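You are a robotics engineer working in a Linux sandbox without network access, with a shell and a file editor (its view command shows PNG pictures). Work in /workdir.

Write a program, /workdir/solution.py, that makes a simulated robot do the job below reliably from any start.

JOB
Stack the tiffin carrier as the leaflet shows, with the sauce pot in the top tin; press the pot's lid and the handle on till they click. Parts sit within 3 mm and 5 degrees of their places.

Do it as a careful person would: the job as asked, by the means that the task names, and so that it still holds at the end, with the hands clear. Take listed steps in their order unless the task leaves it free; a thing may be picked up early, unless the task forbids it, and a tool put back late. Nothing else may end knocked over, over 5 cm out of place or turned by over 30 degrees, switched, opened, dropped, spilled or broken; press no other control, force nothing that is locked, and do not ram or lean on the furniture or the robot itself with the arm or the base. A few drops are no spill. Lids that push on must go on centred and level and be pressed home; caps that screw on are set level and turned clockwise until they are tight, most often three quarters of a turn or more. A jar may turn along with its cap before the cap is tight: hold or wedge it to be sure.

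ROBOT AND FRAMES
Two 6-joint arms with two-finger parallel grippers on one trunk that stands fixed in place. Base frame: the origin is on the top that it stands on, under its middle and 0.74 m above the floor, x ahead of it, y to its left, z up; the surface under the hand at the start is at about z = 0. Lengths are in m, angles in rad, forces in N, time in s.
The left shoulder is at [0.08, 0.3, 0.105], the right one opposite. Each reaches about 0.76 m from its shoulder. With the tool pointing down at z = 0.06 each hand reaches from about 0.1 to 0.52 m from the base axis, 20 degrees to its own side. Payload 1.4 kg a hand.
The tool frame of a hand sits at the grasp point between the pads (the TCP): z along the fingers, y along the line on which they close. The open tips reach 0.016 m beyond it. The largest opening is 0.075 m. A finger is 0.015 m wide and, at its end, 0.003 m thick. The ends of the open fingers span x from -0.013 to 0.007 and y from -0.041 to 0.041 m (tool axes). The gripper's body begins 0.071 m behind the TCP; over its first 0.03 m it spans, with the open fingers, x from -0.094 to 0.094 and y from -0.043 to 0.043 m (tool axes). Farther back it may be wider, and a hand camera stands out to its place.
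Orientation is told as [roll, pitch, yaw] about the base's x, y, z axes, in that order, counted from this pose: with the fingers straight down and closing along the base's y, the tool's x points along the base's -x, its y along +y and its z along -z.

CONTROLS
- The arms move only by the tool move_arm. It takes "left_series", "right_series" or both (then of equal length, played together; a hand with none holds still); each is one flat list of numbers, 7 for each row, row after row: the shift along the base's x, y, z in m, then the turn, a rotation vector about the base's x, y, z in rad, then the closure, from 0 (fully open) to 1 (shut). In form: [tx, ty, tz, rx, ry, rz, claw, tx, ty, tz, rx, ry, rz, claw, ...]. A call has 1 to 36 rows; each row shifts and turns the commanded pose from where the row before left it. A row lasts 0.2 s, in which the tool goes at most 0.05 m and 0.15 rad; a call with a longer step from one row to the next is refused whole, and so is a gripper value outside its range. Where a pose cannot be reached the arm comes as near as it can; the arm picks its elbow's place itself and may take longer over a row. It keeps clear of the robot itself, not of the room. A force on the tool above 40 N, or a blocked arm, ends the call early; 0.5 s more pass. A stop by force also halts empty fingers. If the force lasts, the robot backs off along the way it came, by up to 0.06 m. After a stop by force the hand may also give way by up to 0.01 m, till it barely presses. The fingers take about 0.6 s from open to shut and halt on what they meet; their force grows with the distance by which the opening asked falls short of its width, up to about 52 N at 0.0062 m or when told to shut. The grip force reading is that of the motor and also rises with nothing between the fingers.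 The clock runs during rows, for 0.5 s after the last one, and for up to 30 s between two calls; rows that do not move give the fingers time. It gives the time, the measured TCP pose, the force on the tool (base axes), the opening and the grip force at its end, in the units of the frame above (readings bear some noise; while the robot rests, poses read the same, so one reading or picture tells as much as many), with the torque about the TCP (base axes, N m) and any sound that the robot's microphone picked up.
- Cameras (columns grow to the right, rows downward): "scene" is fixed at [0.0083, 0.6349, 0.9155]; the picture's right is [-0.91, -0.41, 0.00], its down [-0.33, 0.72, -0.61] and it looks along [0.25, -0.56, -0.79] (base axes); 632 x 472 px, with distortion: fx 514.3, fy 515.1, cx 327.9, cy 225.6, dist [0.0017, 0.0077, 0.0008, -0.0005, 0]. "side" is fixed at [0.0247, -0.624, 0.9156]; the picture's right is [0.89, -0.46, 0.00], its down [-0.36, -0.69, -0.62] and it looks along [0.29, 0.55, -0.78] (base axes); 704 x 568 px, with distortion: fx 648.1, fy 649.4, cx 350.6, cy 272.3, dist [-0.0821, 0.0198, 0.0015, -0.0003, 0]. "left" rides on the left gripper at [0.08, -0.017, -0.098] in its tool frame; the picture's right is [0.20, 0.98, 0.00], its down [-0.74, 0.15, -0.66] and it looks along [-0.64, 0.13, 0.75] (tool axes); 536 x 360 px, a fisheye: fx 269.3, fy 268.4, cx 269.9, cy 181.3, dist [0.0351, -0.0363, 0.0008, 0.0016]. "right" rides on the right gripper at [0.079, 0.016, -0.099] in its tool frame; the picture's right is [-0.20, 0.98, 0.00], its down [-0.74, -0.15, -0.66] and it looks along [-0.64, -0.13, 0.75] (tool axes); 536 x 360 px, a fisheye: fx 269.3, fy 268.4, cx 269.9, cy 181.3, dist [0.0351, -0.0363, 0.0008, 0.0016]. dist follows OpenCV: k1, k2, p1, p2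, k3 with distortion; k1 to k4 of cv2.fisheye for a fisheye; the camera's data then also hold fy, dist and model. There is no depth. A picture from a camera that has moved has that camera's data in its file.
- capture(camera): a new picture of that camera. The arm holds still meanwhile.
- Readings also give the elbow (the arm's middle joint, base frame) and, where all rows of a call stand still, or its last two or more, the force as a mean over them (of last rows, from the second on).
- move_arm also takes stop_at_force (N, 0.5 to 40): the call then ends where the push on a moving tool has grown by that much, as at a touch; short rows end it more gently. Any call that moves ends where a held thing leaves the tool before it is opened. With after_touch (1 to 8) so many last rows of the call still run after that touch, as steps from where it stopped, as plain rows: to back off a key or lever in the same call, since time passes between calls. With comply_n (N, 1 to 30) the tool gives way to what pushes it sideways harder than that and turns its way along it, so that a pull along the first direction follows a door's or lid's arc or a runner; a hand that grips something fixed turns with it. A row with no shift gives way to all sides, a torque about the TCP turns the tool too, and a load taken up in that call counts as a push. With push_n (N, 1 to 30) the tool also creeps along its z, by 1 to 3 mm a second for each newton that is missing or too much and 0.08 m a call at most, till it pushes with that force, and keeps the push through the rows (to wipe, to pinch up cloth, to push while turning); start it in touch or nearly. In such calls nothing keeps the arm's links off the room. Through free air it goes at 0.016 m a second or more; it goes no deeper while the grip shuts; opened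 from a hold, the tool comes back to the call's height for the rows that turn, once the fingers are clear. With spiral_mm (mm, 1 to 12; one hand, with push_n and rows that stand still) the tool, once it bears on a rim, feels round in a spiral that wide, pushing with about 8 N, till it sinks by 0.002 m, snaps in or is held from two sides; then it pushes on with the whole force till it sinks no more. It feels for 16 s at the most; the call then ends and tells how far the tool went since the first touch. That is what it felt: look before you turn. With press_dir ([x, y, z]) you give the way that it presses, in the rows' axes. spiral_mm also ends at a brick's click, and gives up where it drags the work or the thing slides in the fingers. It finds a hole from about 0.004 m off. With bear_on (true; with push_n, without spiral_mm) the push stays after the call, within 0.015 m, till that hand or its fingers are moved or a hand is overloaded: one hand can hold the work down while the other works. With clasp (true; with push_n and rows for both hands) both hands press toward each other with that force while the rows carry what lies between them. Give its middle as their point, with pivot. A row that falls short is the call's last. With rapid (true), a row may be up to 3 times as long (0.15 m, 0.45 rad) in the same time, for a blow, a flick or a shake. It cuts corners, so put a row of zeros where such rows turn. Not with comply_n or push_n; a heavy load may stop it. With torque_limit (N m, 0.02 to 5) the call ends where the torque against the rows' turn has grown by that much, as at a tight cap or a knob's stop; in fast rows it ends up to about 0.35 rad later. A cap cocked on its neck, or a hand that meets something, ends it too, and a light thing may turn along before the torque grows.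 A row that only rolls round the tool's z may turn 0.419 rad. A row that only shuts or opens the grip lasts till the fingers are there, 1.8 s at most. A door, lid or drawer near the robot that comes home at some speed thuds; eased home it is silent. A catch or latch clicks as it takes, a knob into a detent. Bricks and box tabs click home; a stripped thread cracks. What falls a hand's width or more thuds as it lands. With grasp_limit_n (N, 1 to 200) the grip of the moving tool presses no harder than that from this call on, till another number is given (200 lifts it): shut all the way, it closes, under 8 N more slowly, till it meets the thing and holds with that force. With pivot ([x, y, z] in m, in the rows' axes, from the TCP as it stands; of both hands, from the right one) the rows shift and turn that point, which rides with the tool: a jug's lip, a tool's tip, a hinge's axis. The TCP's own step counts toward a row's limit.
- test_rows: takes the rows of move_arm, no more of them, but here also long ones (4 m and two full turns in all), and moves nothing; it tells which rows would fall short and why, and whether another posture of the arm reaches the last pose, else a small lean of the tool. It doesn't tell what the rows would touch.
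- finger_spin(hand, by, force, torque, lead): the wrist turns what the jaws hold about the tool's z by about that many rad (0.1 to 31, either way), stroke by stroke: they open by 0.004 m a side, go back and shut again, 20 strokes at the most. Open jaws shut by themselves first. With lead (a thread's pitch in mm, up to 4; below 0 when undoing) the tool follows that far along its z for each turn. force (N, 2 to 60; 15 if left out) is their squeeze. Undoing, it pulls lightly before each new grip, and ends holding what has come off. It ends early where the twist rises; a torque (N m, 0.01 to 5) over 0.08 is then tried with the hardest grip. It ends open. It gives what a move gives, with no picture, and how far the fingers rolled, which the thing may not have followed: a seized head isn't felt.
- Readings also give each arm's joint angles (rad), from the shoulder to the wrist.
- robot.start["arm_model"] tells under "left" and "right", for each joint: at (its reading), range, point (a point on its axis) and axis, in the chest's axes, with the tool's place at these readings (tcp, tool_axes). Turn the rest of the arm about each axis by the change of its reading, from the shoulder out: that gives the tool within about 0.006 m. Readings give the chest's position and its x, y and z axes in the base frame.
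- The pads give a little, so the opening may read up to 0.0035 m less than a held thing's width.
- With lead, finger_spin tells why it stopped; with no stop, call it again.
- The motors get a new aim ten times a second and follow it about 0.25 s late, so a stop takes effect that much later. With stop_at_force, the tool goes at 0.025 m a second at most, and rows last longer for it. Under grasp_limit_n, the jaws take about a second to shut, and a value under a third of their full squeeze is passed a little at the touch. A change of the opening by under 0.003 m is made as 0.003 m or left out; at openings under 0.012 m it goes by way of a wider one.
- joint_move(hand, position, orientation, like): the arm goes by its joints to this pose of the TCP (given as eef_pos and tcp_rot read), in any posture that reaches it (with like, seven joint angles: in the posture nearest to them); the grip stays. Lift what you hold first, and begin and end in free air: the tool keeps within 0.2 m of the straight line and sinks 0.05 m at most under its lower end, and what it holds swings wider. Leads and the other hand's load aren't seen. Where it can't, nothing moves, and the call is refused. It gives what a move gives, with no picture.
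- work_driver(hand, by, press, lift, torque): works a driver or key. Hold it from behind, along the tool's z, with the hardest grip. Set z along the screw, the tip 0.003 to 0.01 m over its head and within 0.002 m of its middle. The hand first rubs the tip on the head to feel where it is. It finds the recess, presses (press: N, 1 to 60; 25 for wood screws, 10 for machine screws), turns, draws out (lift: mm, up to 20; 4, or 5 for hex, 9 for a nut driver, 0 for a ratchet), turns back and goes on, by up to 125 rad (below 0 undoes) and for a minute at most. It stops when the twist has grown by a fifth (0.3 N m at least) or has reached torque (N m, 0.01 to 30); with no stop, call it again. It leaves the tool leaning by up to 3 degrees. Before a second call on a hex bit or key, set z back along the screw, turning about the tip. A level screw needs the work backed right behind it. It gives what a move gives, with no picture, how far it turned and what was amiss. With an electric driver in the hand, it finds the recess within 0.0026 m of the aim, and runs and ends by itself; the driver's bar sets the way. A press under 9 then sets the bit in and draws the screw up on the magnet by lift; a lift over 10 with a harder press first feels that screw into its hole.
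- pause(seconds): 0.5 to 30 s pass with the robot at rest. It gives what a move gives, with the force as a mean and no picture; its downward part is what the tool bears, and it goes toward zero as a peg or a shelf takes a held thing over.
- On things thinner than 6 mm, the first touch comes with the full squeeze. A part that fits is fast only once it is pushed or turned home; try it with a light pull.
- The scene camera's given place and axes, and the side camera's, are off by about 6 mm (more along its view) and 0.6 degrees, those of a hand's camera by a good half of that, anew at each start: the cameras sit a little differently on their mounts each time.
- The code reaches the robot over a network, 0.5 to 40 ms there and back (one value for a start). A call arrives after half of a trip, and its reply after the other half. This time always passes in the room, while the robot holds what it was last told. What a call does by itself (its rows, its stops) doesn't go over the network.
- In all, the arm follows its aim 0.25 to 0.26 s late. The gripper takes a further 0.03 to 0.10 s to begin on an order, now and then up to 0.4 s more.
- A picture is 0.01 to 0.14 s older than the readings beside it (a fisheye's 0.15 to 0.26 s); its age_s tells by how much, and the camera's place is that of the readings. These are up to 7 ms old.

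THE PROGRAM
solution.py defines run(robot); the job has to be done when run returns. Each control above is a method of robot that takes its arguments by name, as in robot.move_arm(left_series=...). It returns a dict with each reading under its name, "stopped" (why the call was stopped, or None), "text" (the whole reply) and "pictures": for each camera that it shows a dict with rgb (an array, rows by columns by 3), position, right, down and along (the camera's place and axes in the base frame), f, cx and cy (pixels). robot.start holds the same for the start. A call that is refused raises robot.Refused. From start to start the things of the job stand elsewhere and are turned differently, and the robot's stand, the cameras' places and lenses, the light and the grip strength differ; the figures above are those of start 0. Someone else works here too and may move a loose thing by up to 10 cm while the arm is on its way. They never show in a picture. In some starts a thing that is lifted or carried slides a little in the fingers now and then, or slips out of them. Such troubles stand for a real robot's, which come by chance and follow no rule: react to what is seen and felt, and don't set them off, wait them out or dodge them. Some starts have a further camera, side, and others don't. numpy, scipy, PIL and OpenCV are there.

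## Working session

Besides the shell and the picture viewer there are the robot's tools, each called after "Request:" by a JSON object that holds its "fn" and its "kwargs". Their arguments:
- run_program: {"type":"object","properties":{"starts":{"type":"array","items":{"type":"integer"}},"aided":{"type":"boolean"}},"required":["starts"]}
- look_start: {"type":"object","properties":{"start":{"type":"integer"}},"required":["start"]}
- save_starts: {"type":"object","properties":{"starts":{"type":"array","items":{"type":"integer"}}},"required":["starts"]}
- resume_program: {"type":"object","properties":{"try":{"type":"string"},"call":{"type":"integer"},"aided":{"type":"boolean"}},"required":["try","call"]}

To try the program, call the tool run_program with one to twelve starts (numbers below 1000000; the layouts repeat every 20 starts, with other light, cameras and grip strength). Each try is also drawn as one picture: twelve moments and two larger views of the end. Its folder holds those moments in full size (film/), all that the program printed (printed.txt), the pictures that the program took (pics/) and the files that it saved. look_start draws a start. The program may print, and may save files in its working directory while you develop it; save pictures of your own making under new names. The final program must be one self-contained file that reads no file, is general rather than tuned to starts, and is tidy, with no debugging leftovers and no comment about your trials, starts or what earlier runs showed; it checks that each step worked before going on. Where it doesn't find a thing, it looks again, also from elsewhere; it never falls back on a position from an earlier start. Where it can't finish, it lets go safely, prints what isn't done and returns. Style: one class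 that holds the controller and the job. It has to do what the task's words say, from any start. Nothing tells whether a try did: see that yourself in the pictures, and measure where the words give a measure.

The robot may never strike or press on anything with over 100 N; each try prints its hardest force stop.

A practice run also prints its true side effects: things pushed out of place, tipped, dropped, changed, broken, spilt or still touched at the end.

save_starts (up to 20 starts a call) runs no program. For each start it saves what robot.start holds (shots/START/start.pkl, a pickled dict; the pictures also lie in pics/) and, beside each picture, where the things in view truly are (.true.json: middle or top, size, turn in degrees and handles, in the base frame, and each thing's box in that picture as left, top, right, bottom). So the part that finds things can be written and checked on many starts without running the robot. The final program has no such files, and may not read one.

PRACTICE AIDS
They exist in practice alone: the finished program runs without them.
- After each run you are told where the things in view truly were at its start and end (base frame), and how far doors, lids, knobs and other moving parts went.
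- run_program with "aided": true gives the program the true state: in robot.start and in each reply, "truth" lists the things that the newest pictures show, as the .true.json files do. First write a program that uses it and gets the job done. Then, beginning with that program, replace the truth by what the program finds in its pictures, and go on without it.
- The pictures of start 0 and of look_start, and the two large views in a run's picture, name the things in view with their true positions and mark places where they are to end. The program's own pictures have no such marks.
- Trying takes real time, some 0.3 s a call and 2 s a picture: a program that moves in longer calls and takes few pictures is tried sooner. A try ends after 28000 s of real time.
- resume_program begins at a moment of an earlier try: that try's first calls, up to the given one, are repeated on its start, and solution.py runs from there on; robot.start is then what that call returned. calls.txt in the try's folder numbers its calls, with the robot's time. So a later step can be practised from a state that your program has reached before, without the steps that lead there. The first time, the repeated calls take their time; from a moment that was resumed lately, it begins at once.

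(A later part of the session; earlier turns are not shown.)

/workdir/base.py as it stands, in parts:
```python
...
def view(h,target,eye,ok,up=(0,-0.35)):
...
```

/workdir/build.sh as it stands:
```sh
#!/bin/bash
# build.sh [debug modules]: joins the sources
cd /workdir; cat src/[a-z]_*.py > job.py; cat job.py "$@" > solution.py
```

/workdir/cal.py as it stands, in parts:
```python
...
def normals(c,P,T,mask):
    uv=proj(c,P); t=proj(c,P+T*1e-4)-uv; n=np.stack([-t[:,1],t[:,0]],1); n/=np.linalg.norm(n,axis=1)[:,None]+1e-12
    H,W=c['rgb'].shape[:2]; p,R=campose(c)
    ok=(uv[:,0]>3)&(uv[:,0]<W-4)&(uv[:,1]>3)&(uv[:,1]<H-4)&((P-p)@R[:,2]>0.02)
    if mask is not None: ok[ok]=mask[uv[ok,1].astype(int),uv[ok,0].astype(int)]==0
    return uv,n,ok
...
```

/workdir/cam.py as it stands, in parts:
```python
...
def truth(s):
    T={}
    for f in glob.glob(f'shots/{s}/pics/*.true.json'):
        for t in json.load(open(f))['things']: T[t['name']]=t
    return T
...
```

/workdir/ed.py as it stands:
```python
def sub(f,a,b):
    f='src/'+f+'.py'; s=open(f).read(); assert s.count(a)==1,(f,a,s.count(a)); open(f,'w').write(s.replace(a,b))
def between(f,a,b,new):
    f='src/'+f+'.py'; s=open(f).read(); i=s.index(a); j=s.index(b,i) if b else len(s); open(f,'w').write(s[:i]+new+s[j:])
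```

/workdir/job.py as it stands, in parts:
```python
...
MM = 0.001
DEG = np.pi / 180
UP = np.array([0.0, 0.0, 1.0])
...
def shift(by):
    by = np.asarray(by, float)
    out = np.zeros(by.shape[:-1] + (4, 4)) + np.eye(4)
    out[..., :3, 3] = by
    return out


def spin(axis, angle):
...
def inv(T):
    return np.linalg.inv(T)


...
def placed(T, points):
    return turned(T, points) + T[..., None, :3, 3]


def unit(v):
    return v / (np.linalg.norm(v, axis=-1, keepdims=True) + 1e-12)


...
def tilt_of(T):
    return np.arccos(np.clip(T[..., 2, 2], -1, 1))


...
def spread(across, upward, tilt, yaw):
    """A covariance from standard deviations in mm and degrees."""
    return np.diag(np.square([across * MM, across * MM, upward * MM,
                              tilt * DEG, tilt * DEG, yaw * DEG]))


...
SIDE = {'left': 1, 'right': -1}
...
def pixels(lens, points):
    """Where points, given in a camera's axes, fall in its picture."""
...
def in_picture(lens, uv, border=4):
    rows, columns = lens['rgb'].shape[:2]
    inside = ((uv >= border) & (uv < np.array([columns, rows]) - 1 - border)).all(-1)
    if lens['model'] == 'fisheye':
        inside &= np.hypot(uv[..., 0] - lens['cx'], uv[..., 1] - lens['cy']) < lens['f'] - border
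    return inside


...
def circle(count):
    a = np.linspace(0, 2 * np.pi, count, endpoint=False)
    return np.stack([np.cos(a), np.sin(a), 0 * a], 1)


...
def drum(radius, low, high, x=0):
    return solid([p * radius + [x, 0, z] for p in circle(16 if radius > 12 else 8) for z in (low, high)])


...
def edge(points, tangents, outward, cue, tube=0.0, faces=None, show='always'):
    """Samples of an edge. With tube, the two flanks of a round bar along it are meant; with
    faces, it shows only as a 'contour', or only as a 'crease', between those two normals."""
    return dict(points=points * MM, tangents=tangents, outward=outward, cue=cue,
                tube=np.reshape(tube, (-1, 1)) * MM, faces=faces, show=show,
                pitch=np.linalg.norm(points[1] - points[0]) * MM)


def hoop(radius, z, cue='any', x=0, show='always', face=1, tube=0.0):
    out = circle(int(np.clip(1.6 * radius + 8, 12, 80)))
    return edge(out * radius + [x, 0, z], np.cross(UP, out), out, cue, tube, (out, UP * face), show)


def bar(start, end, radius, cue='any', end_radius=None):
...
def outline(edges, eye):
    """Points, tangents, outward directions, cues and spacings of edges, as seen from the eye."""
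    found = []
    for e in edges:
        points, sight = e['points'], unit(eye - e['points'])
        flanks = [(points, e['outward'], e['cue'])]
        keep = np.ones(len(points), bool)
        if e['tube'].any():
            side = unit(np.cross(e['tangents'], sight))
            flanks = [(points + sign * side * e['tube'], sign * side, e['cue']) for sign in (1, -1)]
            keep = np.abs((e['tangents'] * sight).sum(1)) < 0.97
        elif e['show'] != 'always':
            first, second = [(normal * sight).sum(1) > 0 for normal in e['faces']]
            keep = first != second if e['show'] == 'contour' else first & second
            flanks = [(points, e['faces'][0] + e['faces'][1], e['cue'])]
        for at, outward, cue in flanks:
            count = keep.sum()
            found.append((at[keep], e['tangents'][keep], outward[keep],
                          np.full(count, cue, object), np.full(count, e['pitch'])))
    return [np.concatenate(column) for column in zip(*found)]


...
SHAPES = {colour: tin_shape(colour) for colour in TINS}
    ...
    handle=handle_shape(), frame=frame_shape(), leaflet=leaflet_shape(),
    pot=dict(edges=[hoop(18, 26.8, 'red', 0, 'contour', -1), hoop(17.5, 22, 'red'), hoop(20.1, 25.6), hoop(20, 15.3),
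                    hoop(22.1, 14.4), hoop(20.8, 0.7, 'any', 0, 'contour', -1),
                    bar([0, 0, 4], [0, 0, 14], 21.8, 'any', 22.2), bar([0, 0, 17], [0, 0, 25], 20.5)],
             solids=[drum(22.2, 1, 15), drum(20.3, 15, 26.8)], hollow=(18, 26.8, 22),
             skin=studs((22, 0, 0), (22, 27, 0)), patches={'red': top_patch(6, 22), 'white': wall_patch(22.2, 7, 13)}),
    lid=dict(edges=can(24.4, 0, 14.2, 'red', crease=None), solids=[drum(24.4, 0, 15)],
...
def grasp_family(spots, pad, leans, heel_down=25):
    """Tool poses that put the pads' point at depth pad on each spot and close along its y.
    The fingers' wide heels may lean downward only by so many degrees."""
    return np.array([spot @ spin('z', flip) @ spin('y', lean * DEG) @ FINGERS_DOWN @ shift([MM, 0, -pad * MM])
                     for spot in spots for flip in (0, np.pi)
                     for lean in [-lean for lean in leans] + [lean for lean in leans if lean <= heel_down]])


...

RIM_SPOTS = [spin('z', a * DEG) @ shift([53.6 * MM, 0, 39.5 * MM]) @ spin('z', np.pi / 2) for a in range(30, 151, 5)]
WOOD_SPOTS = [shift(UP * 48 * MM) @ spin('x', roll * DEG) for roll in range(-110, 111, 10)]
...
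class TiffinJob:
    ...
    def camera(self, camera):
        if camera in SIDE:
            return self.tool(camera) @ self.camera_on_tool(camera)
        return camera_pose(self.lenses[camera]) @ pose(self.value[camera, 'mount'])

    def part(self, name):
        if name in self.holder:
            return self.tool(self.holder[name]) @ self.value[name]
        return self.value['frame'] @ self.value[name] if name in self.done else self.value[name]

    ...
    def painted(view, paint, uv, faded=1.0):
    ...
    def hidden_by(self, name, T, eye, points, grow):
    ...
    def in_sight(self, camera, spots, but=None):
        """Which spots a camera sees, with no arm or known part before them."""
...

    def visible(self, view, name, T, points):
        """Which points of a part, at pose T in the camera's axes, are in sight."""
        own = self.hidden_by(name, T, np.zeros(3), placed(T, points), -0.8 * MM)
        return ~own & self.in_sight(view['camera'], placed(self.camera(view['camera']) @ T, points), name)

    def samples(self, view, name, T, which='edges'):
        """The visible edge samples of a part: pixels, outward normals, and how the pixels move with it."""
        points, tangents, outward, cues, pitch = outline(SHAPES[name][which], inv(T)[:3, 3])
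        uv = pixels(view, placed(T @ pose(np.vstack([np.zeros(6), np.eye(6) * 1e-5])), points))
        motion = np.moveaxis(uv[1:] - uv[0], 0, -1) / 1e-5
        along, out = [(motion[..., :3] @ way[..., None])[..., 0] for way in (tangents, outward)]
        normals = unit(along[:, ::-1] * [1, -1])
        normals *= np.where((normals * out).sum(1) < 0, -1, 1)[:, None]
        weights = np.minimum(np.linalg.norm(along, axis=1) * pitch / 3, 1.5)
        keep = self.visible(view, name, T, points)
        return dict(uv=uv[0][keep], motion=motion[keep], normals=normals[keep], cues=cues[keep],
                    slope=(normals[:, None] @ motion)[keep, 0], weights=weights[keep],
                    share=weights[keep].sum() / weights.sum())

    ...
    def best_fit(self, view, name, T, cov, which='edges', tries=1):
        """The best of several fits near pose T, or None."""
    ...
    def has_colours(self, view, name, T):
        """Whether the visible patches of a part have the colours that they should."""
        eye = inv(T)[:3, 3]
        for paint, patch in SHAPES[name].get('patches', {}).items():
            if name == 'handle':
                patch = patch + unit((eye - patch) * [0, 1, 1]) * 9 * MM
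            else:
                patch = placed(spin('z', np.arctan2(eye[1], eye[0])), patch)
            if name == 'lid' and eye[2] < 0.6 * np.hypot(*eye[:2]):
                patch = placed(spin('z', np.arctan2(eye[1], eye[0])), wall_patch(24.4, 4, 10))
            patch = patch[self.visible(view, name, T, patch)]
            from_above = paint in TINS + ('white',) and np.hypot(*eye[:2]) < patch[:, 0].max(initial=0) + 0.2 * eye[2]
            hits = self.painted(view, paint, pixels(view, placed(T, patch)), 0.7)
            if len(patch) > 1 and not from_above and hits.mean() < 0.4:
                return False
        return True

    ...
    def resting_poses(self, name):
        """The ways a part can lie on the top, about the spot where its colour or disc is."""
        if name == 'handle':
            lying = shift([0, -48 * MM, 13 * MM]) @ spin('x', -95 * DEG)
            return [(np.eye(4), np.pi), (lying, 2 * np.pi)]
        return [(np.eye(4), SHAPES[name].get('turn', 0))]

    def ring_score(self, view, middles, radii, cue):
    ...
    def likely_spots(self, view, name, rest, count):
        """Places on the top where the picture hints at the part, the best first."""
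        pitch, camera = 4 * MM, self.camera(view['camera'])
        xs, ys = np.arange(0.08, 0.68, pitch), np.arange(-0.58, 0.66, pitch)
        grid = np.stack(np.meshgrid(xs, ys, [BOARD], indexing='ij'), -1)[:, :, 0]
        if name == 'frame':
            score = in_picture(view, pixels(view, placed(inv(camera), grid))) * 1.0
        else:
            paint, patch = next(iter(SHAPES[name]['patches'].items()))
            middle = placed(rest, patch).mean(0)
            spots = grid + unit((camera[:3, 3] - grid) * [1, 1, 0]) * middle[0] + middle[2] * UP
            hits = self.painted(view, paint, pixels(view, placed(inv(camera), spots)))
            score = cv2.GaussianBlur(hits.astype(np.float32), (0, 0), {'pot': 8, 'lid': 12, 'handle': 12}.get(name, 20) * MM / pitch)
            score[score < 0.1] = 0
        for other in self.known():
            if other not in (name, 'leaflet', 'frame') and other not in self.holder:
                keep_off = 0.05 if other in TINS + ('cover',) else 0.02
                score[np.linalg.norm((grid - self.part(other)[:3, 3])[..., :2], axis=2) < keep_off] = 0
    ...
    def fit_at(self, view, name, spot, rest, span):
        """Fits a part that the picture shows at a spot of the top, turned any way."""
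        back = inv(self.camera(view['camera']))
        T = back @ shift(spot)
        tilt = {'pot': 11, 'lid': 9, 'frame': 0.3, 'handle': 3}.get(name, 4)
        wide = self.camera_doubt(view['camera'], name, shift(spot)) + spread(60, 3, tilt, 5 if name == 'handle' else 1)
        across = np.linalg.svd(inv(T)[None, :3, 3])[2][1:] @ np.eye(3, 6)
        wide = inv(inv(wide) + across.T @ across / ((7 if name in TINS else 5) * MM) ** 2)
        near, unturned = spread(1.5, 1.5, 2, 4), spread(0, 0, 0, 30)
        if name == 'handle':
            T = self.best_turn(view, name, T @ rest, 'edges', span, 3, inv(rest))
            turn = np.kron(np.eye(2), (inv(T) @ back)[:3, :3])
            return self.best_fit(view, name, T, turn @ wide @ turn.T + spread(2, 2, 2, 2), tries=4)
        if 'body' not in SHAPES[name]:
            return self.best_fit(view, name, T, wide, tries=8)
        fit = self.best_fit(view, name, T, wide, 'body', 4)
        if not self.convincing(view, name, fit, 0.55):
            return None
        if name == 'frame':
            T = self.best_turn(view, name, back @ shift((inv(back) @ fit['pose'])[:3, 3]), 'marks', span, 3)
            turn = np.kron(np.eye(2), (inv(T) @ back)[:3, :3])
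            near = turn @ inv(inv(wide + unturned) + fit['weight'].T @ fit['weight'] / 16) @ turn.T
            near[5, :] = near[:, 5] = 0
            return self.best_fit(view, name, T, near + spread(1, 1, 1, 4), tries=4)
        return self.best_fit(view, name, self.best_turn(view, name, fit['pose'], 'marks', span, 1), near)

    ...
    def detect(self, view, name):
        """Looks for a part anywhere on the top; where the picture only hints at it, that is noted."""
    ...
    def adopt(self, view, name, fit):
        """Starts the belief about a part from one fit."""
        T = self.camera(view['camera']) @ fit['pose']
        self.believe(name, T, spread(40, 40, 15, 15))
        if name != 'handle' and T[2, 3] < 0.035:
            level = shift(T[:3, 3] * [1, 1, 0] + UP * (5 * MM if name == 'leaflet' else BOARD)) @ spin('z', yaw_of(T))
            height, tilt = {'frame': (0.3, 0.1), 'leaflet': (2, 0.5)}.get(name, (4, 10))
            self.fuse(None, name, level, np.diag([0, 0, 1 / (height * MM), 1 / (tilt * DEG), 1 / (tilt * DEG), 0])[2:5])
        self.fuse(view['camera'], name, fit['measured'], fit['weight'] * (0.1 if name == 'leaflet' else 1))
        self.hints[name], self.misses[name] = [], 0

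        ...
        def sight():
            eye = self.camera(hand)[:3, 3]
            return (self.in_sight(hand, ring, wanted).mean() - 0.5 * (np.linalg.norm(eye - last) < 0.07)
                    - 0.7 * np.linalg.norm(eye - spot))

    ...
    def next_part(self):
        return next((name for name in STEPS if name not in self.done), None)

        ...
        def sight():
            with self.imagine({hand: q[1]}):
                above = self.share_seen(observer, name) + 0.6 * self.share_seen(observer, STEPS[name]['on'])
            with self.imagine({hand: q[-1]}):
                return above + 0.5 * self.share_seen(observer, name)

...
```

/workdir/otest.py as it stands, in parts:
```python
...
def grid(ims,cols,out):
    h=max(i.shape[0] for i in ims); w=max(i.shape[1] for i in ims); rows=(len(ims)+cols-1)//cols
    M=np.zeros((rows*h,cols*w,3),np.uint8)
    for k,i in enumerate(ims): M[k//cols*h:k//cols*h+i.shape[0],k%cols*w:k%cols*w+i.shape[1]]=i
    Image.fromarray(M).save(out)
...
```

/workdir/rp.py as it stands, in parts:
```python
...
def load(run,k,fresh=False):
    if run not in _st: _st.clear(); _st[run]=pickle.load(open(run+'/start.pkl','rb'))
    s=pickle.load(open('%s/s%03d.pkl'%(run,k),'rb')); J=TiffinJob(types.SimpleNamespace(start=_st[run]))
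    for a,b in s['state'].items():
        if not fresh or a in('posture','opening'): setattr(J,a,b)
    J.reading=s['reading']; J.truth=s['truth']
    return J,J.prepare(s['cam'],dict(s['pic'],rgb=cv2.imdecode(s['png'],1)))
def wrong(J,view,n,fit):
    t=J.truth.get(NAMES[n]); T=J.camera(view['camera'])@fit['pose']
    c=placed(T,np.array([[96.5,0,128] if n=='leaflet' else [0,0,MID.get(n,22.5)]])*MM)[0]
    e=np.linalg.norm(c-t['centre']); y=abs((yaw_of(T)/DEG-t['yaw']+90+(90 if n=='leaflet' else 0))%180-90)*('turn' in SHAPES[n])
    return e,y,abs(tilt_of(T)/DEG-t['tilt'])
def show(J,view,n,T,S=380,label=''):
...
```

View /workdir/v/a.png

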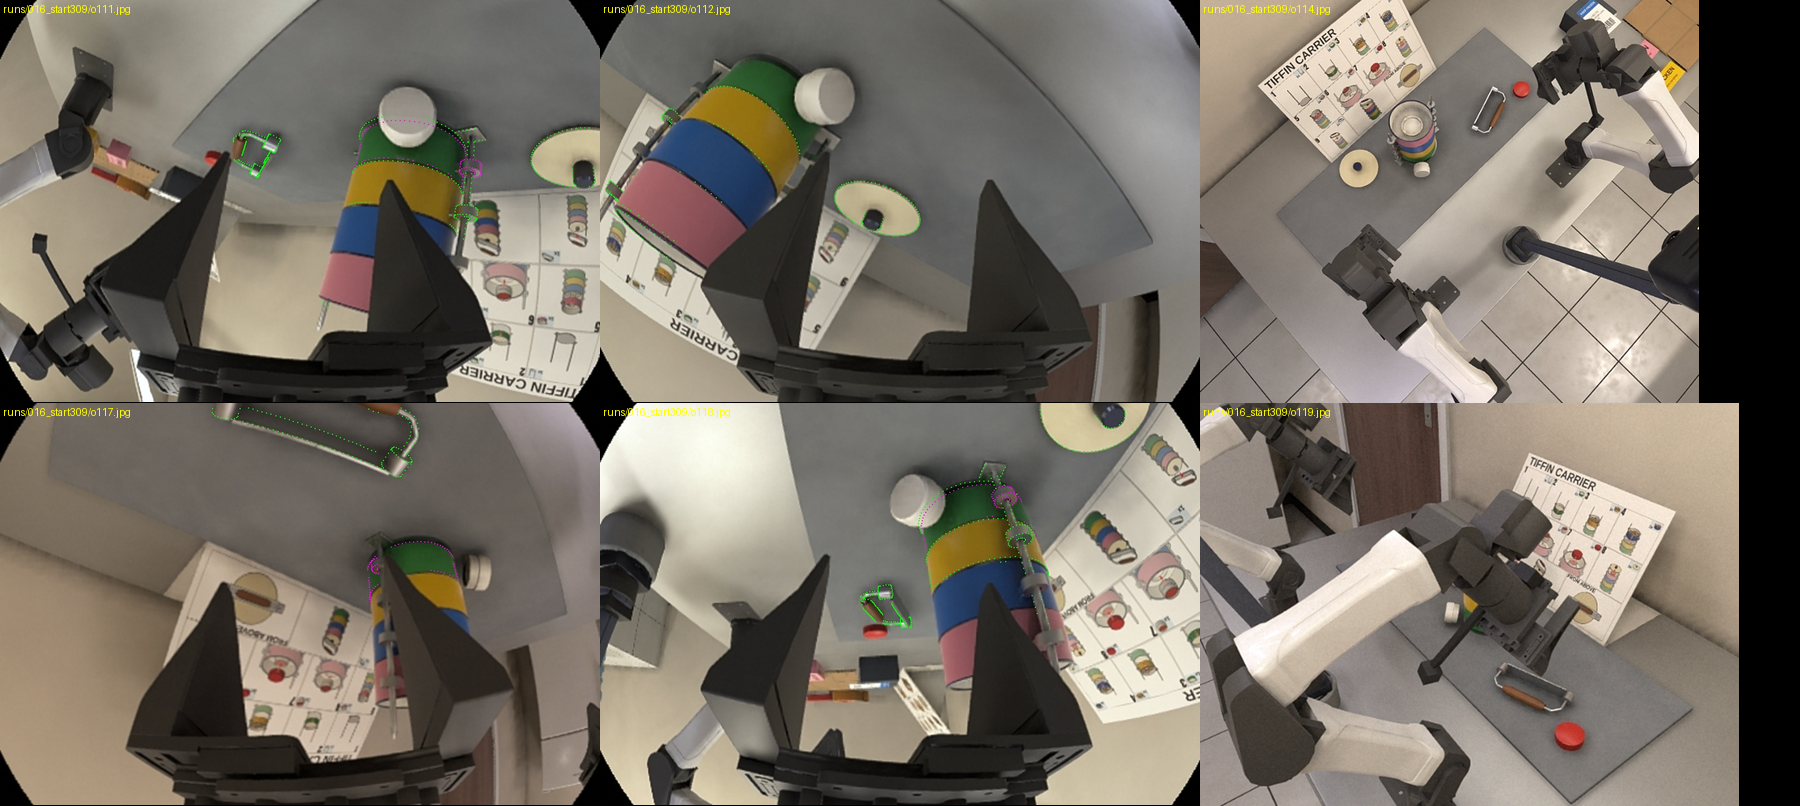

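```bash
cd /workdir && export OMP_NUM_THREADS=1 && cat > e1.py <<'E'
from ed import *
sub('a_geo','''RIM_SPOTS = [''','''def toppled(name, T):
    return name == 'pot' and tilt_of(T) > 50 * DEG


TOPPLED_GRASPS = grasp_family([shift(UP * 11 * MM)], 11, range(50, 181, 5), 180)
RIM_SPOTS = [''')
sub('c_find','''        return [(np.eye(4), SHAPES[name].get('turn', 0))]
''','''        if name == 'pot' == self.next_part() and self.setbacks:
            return [(np.eye(4), 0), (shift([0, 13 * MM, 23 * MM]) @ spin('x', 95 * DEG), 2 * np.pi),
                    (shift(UP * 27 * MM) @ spin('x', np.pi), 0)]
        return [(np.eye(4), SHAPES[name].get('turn', 0))]
''')
sub('c_find','''        else:
            paint, patch = next(''','''        elif toppled(name, rest):
            uv = pixels(view, placed(inv(camera), grid + 18 * MM * UP)).astype(np.float32)
            light = cv2.remap(view['channels'][..., 0], uv, None, cv2.INTER_LINEAR, borderMode=cv2.BORDER_REPLICATE)
            inner, outer = [cv2.GaussianBlur(light, (0, 0), size * MM / pitch) for size in (11, 22)]
            score = (inner - outer) * self.painted(view, 'white', uv) * (inner > 1.1)
        else:
            paint, patch = next(''')
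sub('c_find','''        if 'body' not in SHAPES[name]:
''','''        if toppled(name, rest):
            starts = T @ spin('z', np.arange(0, span + 0.1, 36 * DEG)) @ rest
            fits = [self.best_fit(view, name, start, spread(5, 5, 12, 1), tries=2) for start in starts]
            return max(filter(None, fits), key=lambda fit: fit['support'], default=None)
        if 'body' not in SHAPES[name]:
''')
sub('c_find','''        if name != 'handle' and T[2, 3] < 0.035:
''','''        if tilt_of(T) < 30 * DEG and T[2, 3] < 0.035:
''')
E
python e1.py && ./build.sh dbg.py x1.py; cat > t1.py <<'E'
from rp import *
ims=[]
for k in range(111,175):
    J,v=load('runs/016_start309',k); J.setbacks=1
    if v['camera'] not in SIDE: continue
    J.look=None
    J.value.pop('pot',None)
    c=np.array(J.truth['white sauce pot']['centre'])+[.009,.007,0]
    vis=J.in_sight(v['camera'],c+np.vstack([circle(8)*.015,[[0,0,0]]])).mean(); d=np.linalg.norm(J.camera(v['camera'])[:3,3]-c)
    t0=time.time(); f=J.detect(v,'pot')
    hint=min([np.linalg.norm((h-c)[:2]) for h in J.hints['pot']],default=9)
    if f:
        e=wrong(J,v,'pot',f); T=J.part('pot'); print(k,'vis %.1f d %.2f FOUND sup %.2f err %.3f'%(vis,d,f['support'],np.linalg.norm(placed(T,np.array([[0,0,.0135]]))[0]-c)),T[:3,2].round(2),'%.1fs'%(time.time()-t0))
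        ims.append(show(J,v,'pot',f['pose'],220,'%d %.2f'%(k,f['support'])))
    elif vis>0: print(k,'vis %.1f d %.2f none hint %.3f %.1fs'%(vis,d,hint,time.time()-t0))
ims=ims[:16]; ims+=[ims[0]*0]*(-len(ims)%8)
cv2.imwrite('v/a.png',np.vstack([np.hstack(ims[i:i+8]) for i in range(0,len(ims),8)])[...,::-1])
E
python t1.py
```

```text
111 vis 1.0 d 0.24 none hint 0.033 2.2s
112 vis 1.0 d 0.24 none hint 0.020 2.8s
116 vis 1.0 d 0.44 none hint 0.028 2.5s
117 vis 1.0 d 0.40 none hint 0.024 2.5s
118 vis 1.0 d 0.26 none hint 0.025 2.5s
121 vis 1.0 d 0.44 none hint 0.050 2.4s
122 vis 1.0 d 0.33 none hint 0.161 1.7s
123 vis 1.0 d 0.47 none hint 0.024 1.2s
124 vis 1.0 d 0.35 none hint 0.028 1.8s
127 vis 1.0 d 0.37 none hint 0.004 3.2s
129 vis 1.0 d 0.46 none hint 0.032 0.3s
130 vis 1.0 d 0.36 none hint 0.020 1.8s
135 vis 1.0 d 0.39 none hint 0.017 2.2s
136 vis 0.2 d 0.42 none hint 0.018 1.2s
140 vis 1.0 d 0.32 none hint 0.016 2.1s
141 vis 0.0 d 0.35 FOUND sup 0.72 err 0.337 [-0.01  1.    0.01] 2.5s
142 vis 1.0 d 0.27 none hint 0.016 1.5s
145 vis 1.0 d 0.34 none hint 0.011 1.9s
146 vis 1.0 d 0.39 none hint 0.037 1.0s
147 vis 1.0 d 0.36 none hint 0.024 2.2s
151 vis 0.7 d 0.28 none hint 0.161 2.5s
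152 vis 1.0 d 0.38 none hint 0.013 2.6s
154 vis 1.0 d 0.35 none hint 0.016 2.3s
158 vis 1.0 d 0.31 none hint 0.152 2.3s
159 vis 0.6 d 0.41 none hint 0.019 1.7s
160 vis 1.0 d 0.37 none hint 0.007 1.7s
164 vis 1.0 d 0.29 none hint 0.013 1.8s
165 vis 0.7 d 0.36 none hint 0.006 1.1s
166 vis 1.0 d 0.31 none hint 0.027 1.7s
170 vis 0.3 d 0.50 none hint 0.029 0.9s
```

View /workdir/v/a.png

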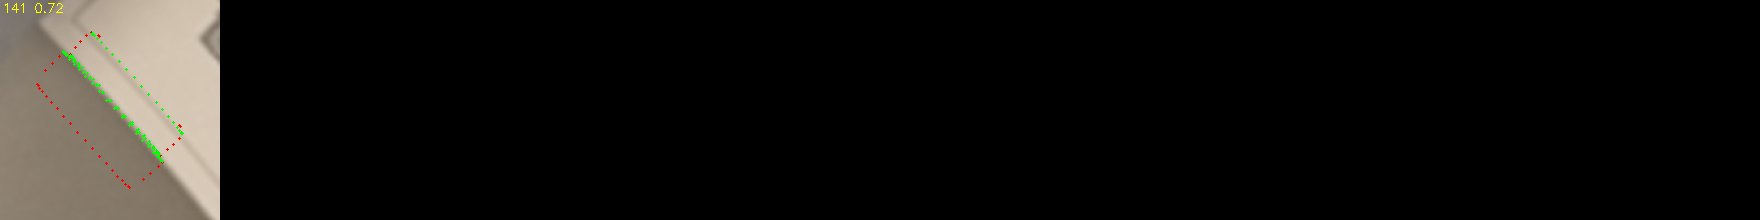

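```bash
cd /workdir && export OMP_NUM_THREADS=1 && cat > t1.py <<'E'
from rp import *
ims=[]
for k in (111,112,117,118,142,164,140,160):
    J,v=load('runs/016_start309',k); J.setbacks=1
    c=np.array(J.truth['white sauce pot']['centre'])+[.009,.007,0]
    a=unit((J.part('frame')[:3,3]-c)*[1,1,0]); 
    T=shift(c)@spin('z',np.arctan2(a[1],a[0]))@spin('y',100*DEG)@shift([0,0,-.0135])
    f=J.best_fit(v,'pot',inv(J.camera(v['camera']))@T,spread(3,3,8,1),tries=4)
    print(k,f['support'],f['share'],f['length'],J.has_colours(v,'pot',f['pose']),(J.camera(v['camera'])@f['pose'])[:3,2].round(2),[((s-c)*1e3).round() for s in J.likely_spots(v,'pot',J.resting_poses('pot')[1][0],3)])
    ims.append(show(J,v,'pot',f['pose'],400,'%d %.2f'%(k,f['support'])))
cv2.imwrite('v/a.png',np.vstack([np.hstack(ims[i:i+4]) for i in range(0,len(ims),4)])[...,::-1])
E
python t1.py
```

```text
111 0.9577519543120344 0.31409534592768695 75.20368607823913 True [ 0.79 -0.56 -0.25] [array([ 22., -24., -22.]), array([ 82., 108., -22.]), array([  26., -332.,  -22.])]
112 0.8790339571932774 0.3086775709584862 74.96111410403465 True [ 0.8  -0.33 -0.5 ] [array([ 18.,  -8., -22.]), array([ 214., -220.,  -22.]), array([ 86.,  96., -22.])]
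117 0.6316815905886497 0.4655002292989798 52.03578840318864 True [ 0.88 -0.06 -0.47] [array([ -2.,  24., -22.]), array([ 10.,  52., -22.]), array([ 214., -240.,  -22.])]
118 0.7844964801690084 0.3204092542790404 69.48234929620597 True [ 0.53 -0.69 -0.49] [array([  6., -24., -22.]), array([ 86., 104., -22.]), array([ 214., -120.,  -22.])]
142 0.8951963790316049 0.31979935050132813 66.88452056848637 True [ 0.76 -0.38 -0.53] [array([ 14.,  -8., -22.]), array([ 210., -236.,  -22.]), array([218.,  72., -22.])]
164 0.7250459795474611 0.31021997217013825 54.87899045142498 True [ 0.78 -0.57 -0.27] [array([ 10.,  -8., -22.]), array([206., 124., -22.]), array([ 86., 104., -22.])]
140 0.8906412747637896 0.3176841359809712 58.877629290416806 True [ 0.79 -0.35 -0.5 ] [array([ 14.,  -8., -22.]), array([ 202., -220.,  -22.]), array([ 90.,  92., -22.])]
160 0.924660712162908 0.2910476336703409 46.26078898932765 True [ 0.75 -0.6  -0.28] [array([ 22., -16., -22.]), array([ -6.,  -4., -22.]), array([ 202., -236.,  -22.])]
```

View /workdir/v/a.png

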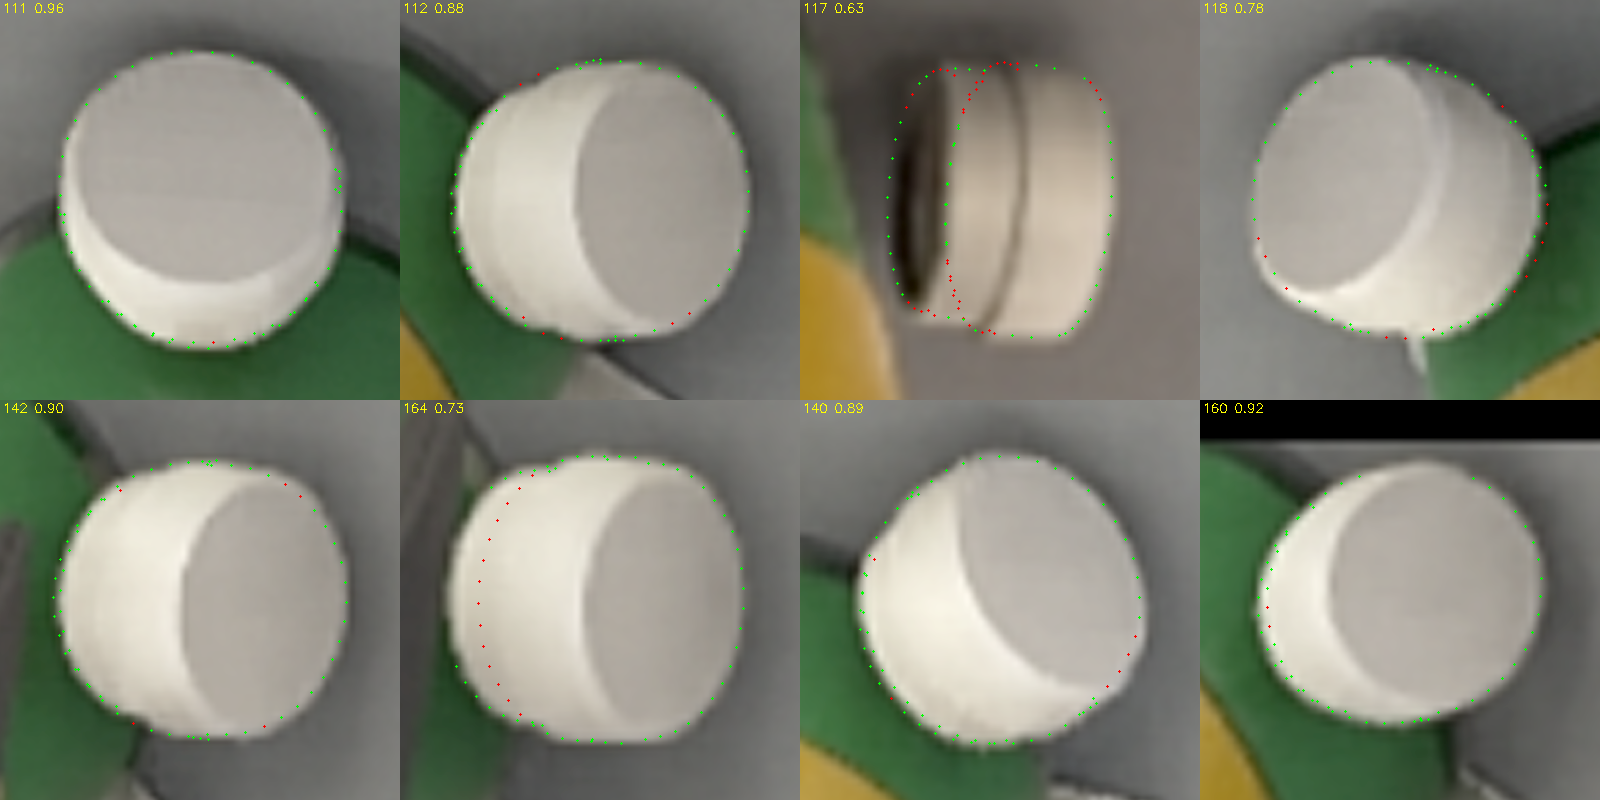

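```bash
cd /workdir && export OMP_NUM_THREADS=1 && cat > e1.py <<'E'
from ed import *
sub('a_geo','''hoop(22.1, 14.4), hoop(20.8, 0.7, 'any', 0, 'contour', -1),
''','''hoop(22.1, 14.4), hoop(20.8, 0.7, 'any', 0, 'contour', -1), hoop(20.6, 0.2, 'any', 0, 'crease', -1),
''')
between('b_see','''    def visible(''','''    def samples(''','''    def visible(self, view, name, T, points):
        """Which points of a part, at pose T in the camera's axes, face the camera, and which are in sight."""
        facing = ~self.hidden_by(name, T, np.zeros(3), placed(T, points), -0.8 * MM)
        return facing, facing & self.in_sight(view['camera'], placed(self.camera(view['camera']) @ T, points), name)

''')
sub('b_see','''        keep = self.visible(view, name, T, points)
''','''        facing, keep = self.visible(view, name, T, points)
''')
sub('b_see','''share=weights[keep].sum() / weights.sum())''','''share=weights[keep].sum() / min(weights.sum(), 1.4 * weights[facing].sum() + 1))''')
sub('b_see','''            patch = patch[self.visible(view, name, T, patch)]''','''            patch = patch[self.visible(view, name, T, patch)[1]]''')
between('c_find','''            inner, outer = [cv2''','''        else:
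            paint, patch''','''            board = in_picture(view, uv) & (np.abs(grid[..., 0] - self.part('frame')[0, 3] + 0.03) < 0.1)
            light = (light / np.median(np.append(light[board], 1)) - 1.1).clip(0, 0.3) * self.painted(view, 'white', uv)
            score = 5 * np.subtract(*[cv2.GaussianBlur(light, (0, 0), size * MM / pitch) for size in (14, 24)])
''')
sub('c_find','''spread(5, 5, 12, 1), tries=2)''','''spread(6, 6, 12, 1), tries=2)''')
sub('c_find','''            return max(filter(None, fits), key''','''            return max((fit for fit in fits if fit and fit['support'] > 0.78), key''')
E
python e1.py && ./build.sh dbg.py x1.py; cat > t1.py <<'E'
from rp import *
ims=[]
for k in range(111,200):
    J,v=load('runs/016_start309',k); J.setbacks=1
    if v['camera'] not in SIDE: continue
    J.value.pop('pot',None)
    c=np.array(J.truth['white sauce pot']['centre'])+[.009,.007,0]
    vis=J.in_sight(v['camera'],c+np.vstack([circle(8)*.015,[[0,0,0]]])).mean(); d=np.linalg.norm(J.camera(v['camera'])[:3,3]-c)
    t0=time.time(); f=J.detect(v,'pot')
    hint=min([np.linalg.norm((h-c)[:2]) for h in J.hints['pot']],default=9)
    if f:
        e=wrong(J,v,'pot',f); T=J.part('pot'); print(k,'vis %.1f d %.2f FOUND sup %.2f err %.3f'%(vis,d,f['support'],np.linalg.norm(placed(T,np.array([[0,0,.0135]]))[0]-c)),T[:3,2].round(2),'%.1fs'%(time.time()-t0))
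        ims.append(show(J,v,'pot',f['pose'],220,'%d %.2f'%(k,f['support'])))
    elif vis>0.5: print(k,'vis %.1f d %.2f none hint %.3f %.1fs'%(vis,d,hint,time.time()-t0))
ims=ims[:24]; ims+=[ims[0]*0]*(-len(ims)%8)
cv2.imwrite('v/a.png',np.vstack([np.hstack(ims[i:i+8]) for i in range(0,len(ims),8)])[...,::-1])
E
python t1.py
```

```text
111 vis 1.0 d 0.24 FOUND sup 0.85 err 0.010 [ 0.61 -0.56 -0.56] 1.1s
112 vis 1.0 d 0.24 FOUND sup 0.83 err 0.007 [ 0.78 -0.33 -0.53] 1.1s
116 vis 1.0 d 0.44 none hint 0.019 2.2s
117 vis 1.0 d 0.40 none hint 0.028 1.5s
118 vis 1.0 d 0.26 FOUND sup 0.78 err 0.005 [ 0.45 -0.73 -0.51] 0.9s
121 vis 1.0 d 0.44 none hint 0.020 1.9s
122 vis 1.0 d 0.33 none hint 0.084 1.6s
123 vis 1.0 d 0.47 none hint 0.028 1.5s
124 vis 1.0 d 0.35 FOUND sup 0.80 err 0.016 [ 0.06 -0.79 -0.61] 0.9s
127 vis 1.0 d 0.37 none hint 0.039 2.2s
129 vis 1.0 d 0.46 none hint 0.028 1.0s
130 vis 1.0 d 0.36 FOUND sup 0.85 err 0.023 [ 0.72 -0.33 -0.61] 1.0s
135 vis 1.0 d 0.39 none hint 0.022 1.9s
140 vis 1.0 d 0.32 FOUND sup 0.80 err 0.022 [ 0.66 -0.1  -0.75] 1.1s
142 vis 1.0 d 0.27 FOUND sup 0.82 err 0.008 [ 0.75 -0.36 -0.55] 1.0s
145 vis 1.0 d 0.34 none hint 0.007 1.1s
146 vis 1.0 d 0.39 none hint 0.026 1.6s
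147 vis 1.0 d 0.36 FOUND sup 0.83 err 0.021 [ 0.64 -0.49 -0.59] 1.0s
151 vis 0.7 d 0.28 none hint 0.016 0.9s
152 vis 1.0 d 0.38 FOUND sup 0.92 err 0.026 [ 0.55 -0.24 -0.8 ] 0.9s
154 vis 1.0 d 0.35 none hint 0.010 2.1s
158 vis 1.0 d 0.31 none hint 0.385 0.1s
159 vis 0.6 d 0.41 none hint 0.030 2.3s
160 vis 1.0 d 0.37 FOUND sup 0.85 err 0.019 [ 0.74 -0.41 -0.52] 0.9s
164 vis 1.0 d 0.29 none hint 0.007 2.3s
165 vis 0.7 d 0.36 none hint 0.002 1.2s
166 vis 1.0 d 0.31 FOUND sup 0.81 err 0.011 [ 0.28 -0.47 -0.83] 0.9s
175 vis 0.7 d 0.31 none hint 0.011 1.3s
177 vis 1.0 d 0.34 FOUND sup 0.84 err 0.014 [ 0.63 -0.63 -0.45] 0.9s
178 vis 0.9 d 0.31 none hint 0.018 0.8s
182 vis 0.9 d 0.41 none hint 0.028 2.3s
184 vis 1.0 d 0.31 none hint 0.016 0.9s
188 vis 1.0 d 0.43 none hint 0.021 2.2s
189 vis 1.0 d 0.42 none hint 0.145 1.4s
190 vis 1.0 d 0.38 FOUND sup 0.82 err 0.010 [ 0.26 -0.69 -0.67] 1.0s
194 vis 1.0 d 0.32 none hint 0.008 1.7s
195 vis 1.0 d 0.30 none hint 0.010 2.1s
```

View /workdir/v/a.png

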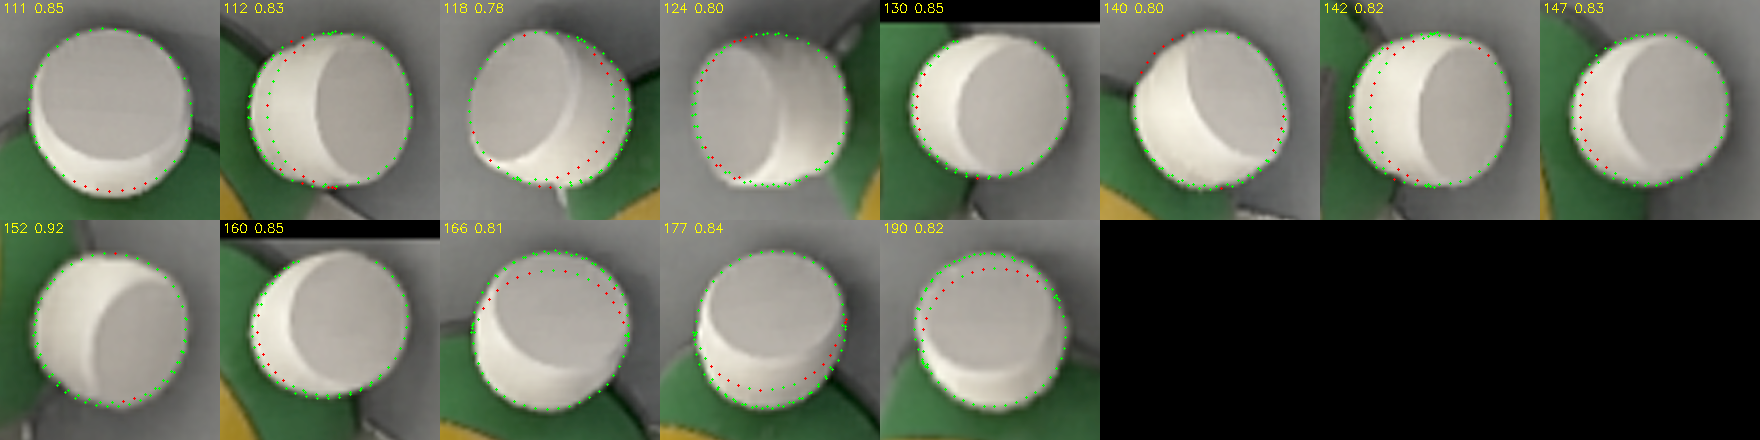

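```bash
cd /workdir && export OMP_NUM_THREADS=1 && cat > e1.py <<'E'
from ed import *
sub('a_geo','''            keep = first != second if e['show'] == 'contour' else first & second
''','''            keep = {'contour': first != second, 'crease': first & second, 'face': second}[e['show']]
''')
sub('a_geo','''    faces, it shows only as a 'contour', or only as a 'crease', between those two normals."""''','''    faces, it shows only as a 'contour' or a 'crease' between those two normals, or with the second 'face'."""''')
between('a_geo','''    pot=dict(edges=''','''             solids=[drum(22.2''','''    pot=dict(edges=[hoop(18, 26.8, 'red', 0, 'contour', -1), hoop(17.5, 22, 'red'), hoop(20.1, 25.6),
                    hoop(20, 15.3, show='face'), hoop(22.1, 14.4, show='face'),
                    hoop(20.8, 0.7, show='contour', face=-1), hoop(20.4, 0.1, show='crease', face=-1),
                    bar([0, 0, 4], [0, 0, 14], 21.8, 'any', 22.2), bar([0, 0, 17], [0, 0, 25], 20.5)],
''')
sub('c_find',"spin('x', 95 * DEG), 2 * np.pi),\n","spin('x', 98 * DEG), 2 * np.pi),\n")
sub('c_find','''np.arange(0, span + 0.1, 36 * DEG)) @ rest''','''np.arange(0.1, span + 0.2, 20 * DEG)) @ rest''')
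sub('c_find','''spread(6, 6, 12, 1), tries=2)''','''spread(8, 8, 6, 1), tries=2)''')
E
python e1.py && ./build.sh dbg.py x1.py; python t1.py
```

```text
111 vis 1.0 d 0.24 FOUND sup 0.93 err 0.003 [ 0.78 -0.61 -0.09] 1.3s
112 vis 1.0 d 0.24 FOUND sup 0.90 err 0.003 [ 0.76 -0.63 -0.12] 1.3s
116 vis 1.0 d 0.44 none hint 0.019 2.8s
117 vis 1.0 d 0.40 none hint 0.028 2.1s
118 vis 1.0 d 0.26 FOUND sup 0.88 err 0.003 [ 0.81 -0.57 -0.16] 1.3s
121 vis 1.0 d 0.44 none hint 0.020 2.5s
122 vis 1.0 d 0.33 none hint 0.084 2.1s
123 vis 1.0 d 0.47 none hint 0.028 2.0s
124 vis 1.0 d 0.35 FOUND sup 0.86 err 0.006 [ 0.8  -0.58 -0.15] 1.3s
127 vis 1.0 d 0.37 FOUND sup 0.81 err 0.002 [ 0.82 -0.53 -0.21] 2.9s
129 vis 1.0 d 0.46 none hint 0.028 1.4s
130 vis 1.0 d 0.36 FOUND sup 0.90 err 0.005 [ 0.76 -0.64 -0.12] 1.3s
135 vis 1.0 d 0.39 FOUND sup 0.82 err 0.002 [-0.78  0.61  0.17] 1.6s
140 vis 1.0 d 0.32 FOUND sup 0.89 err 0.005 [ 0.77 -0.63 -0.12] 1.5s
142 vis 1.0 d 0.27 FOUND sup 0.93 err 0.004 [ 0.77 -0.63 -0.12] 1.3s
145 vis 1.0 d 0.34 none hint 0.007 1.4s
146 vis 1.0 d 0.39 FOUND sup 0.87 err 0.003 [ 0.82 -0.55 -0.13] 1.3s
147 vis 1.0 d 0.36 FOUND sup 0.92 err 0.002 [ 0.78 -0.62 -0.1 ] 1.4s
151 vis 0.7 d 0.28 none hint 0.016 1.3s
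152 vis 1.0 d 0.38 FOUND sup 0.89 err 0.004 [ 0.79 -0.61 -0.11] 1.4s
154 vis 1.0 d 0.35 none hint 0.010 3.2s
158 vis 1.0 d 0.31 none hint 0.385 0.1s
159 vis 0.6 d 0.41 none hint 0.030 3.0s
160 vis 1.0 d 0.37 FOUND sup 0.92 err 0.006 [ 0.76 -0.64 -0.11] 1.4s
164 vis 1.0 d 0.29 FOUND sup 0.89 err 0.004 [ 0.77 -0.62 -0.13] 1.5s
165 vis 0.7 d 0.36 none hint 0.002 1.6s
166 vis 1.0 d 0.31 FOUND sup 0.89 err 0.001 [ 0.77 -0.63 -0.1 ] 1.4s
175 vis 0.7 d 0.31 none hint 0.011 1.7s
177 vis 1.0 d 0.34 FOUND sup 0.90 err 0.002 [ 0.81 -0.58 -0.11] 1.2s
178 vis 0.9 d 0.31 none hint 0.018 1.2s
182 vis 0.9 d 0.41 FOUND sup 0.80 err 0.002 [ 0.82 -0.56 -0.12] 1.3s
184 vis 1.0 d 0.31 none hint 0.016 1.4s
188 vis 1.0 d 0.43 none hint 0.021 2.9s
189 vis 1.0 d 0.42 FOUND sup 0.86 err 0.001 [ 0.83 -0.54 -0.11] 2.1s
190 vis 1.0 d 0.38 FOUND sup 0.88 err 0.003 [ 0.81 -0.57 -0.1 ] 1.2s
194 vis 1.0 d 0.32 FOUND sup 0.87 err 0.007 [ 0.79 -0.6  -0.15] 1.4s
195 vis 1.0 d 0.30 none hint 0.010 2.8s
```

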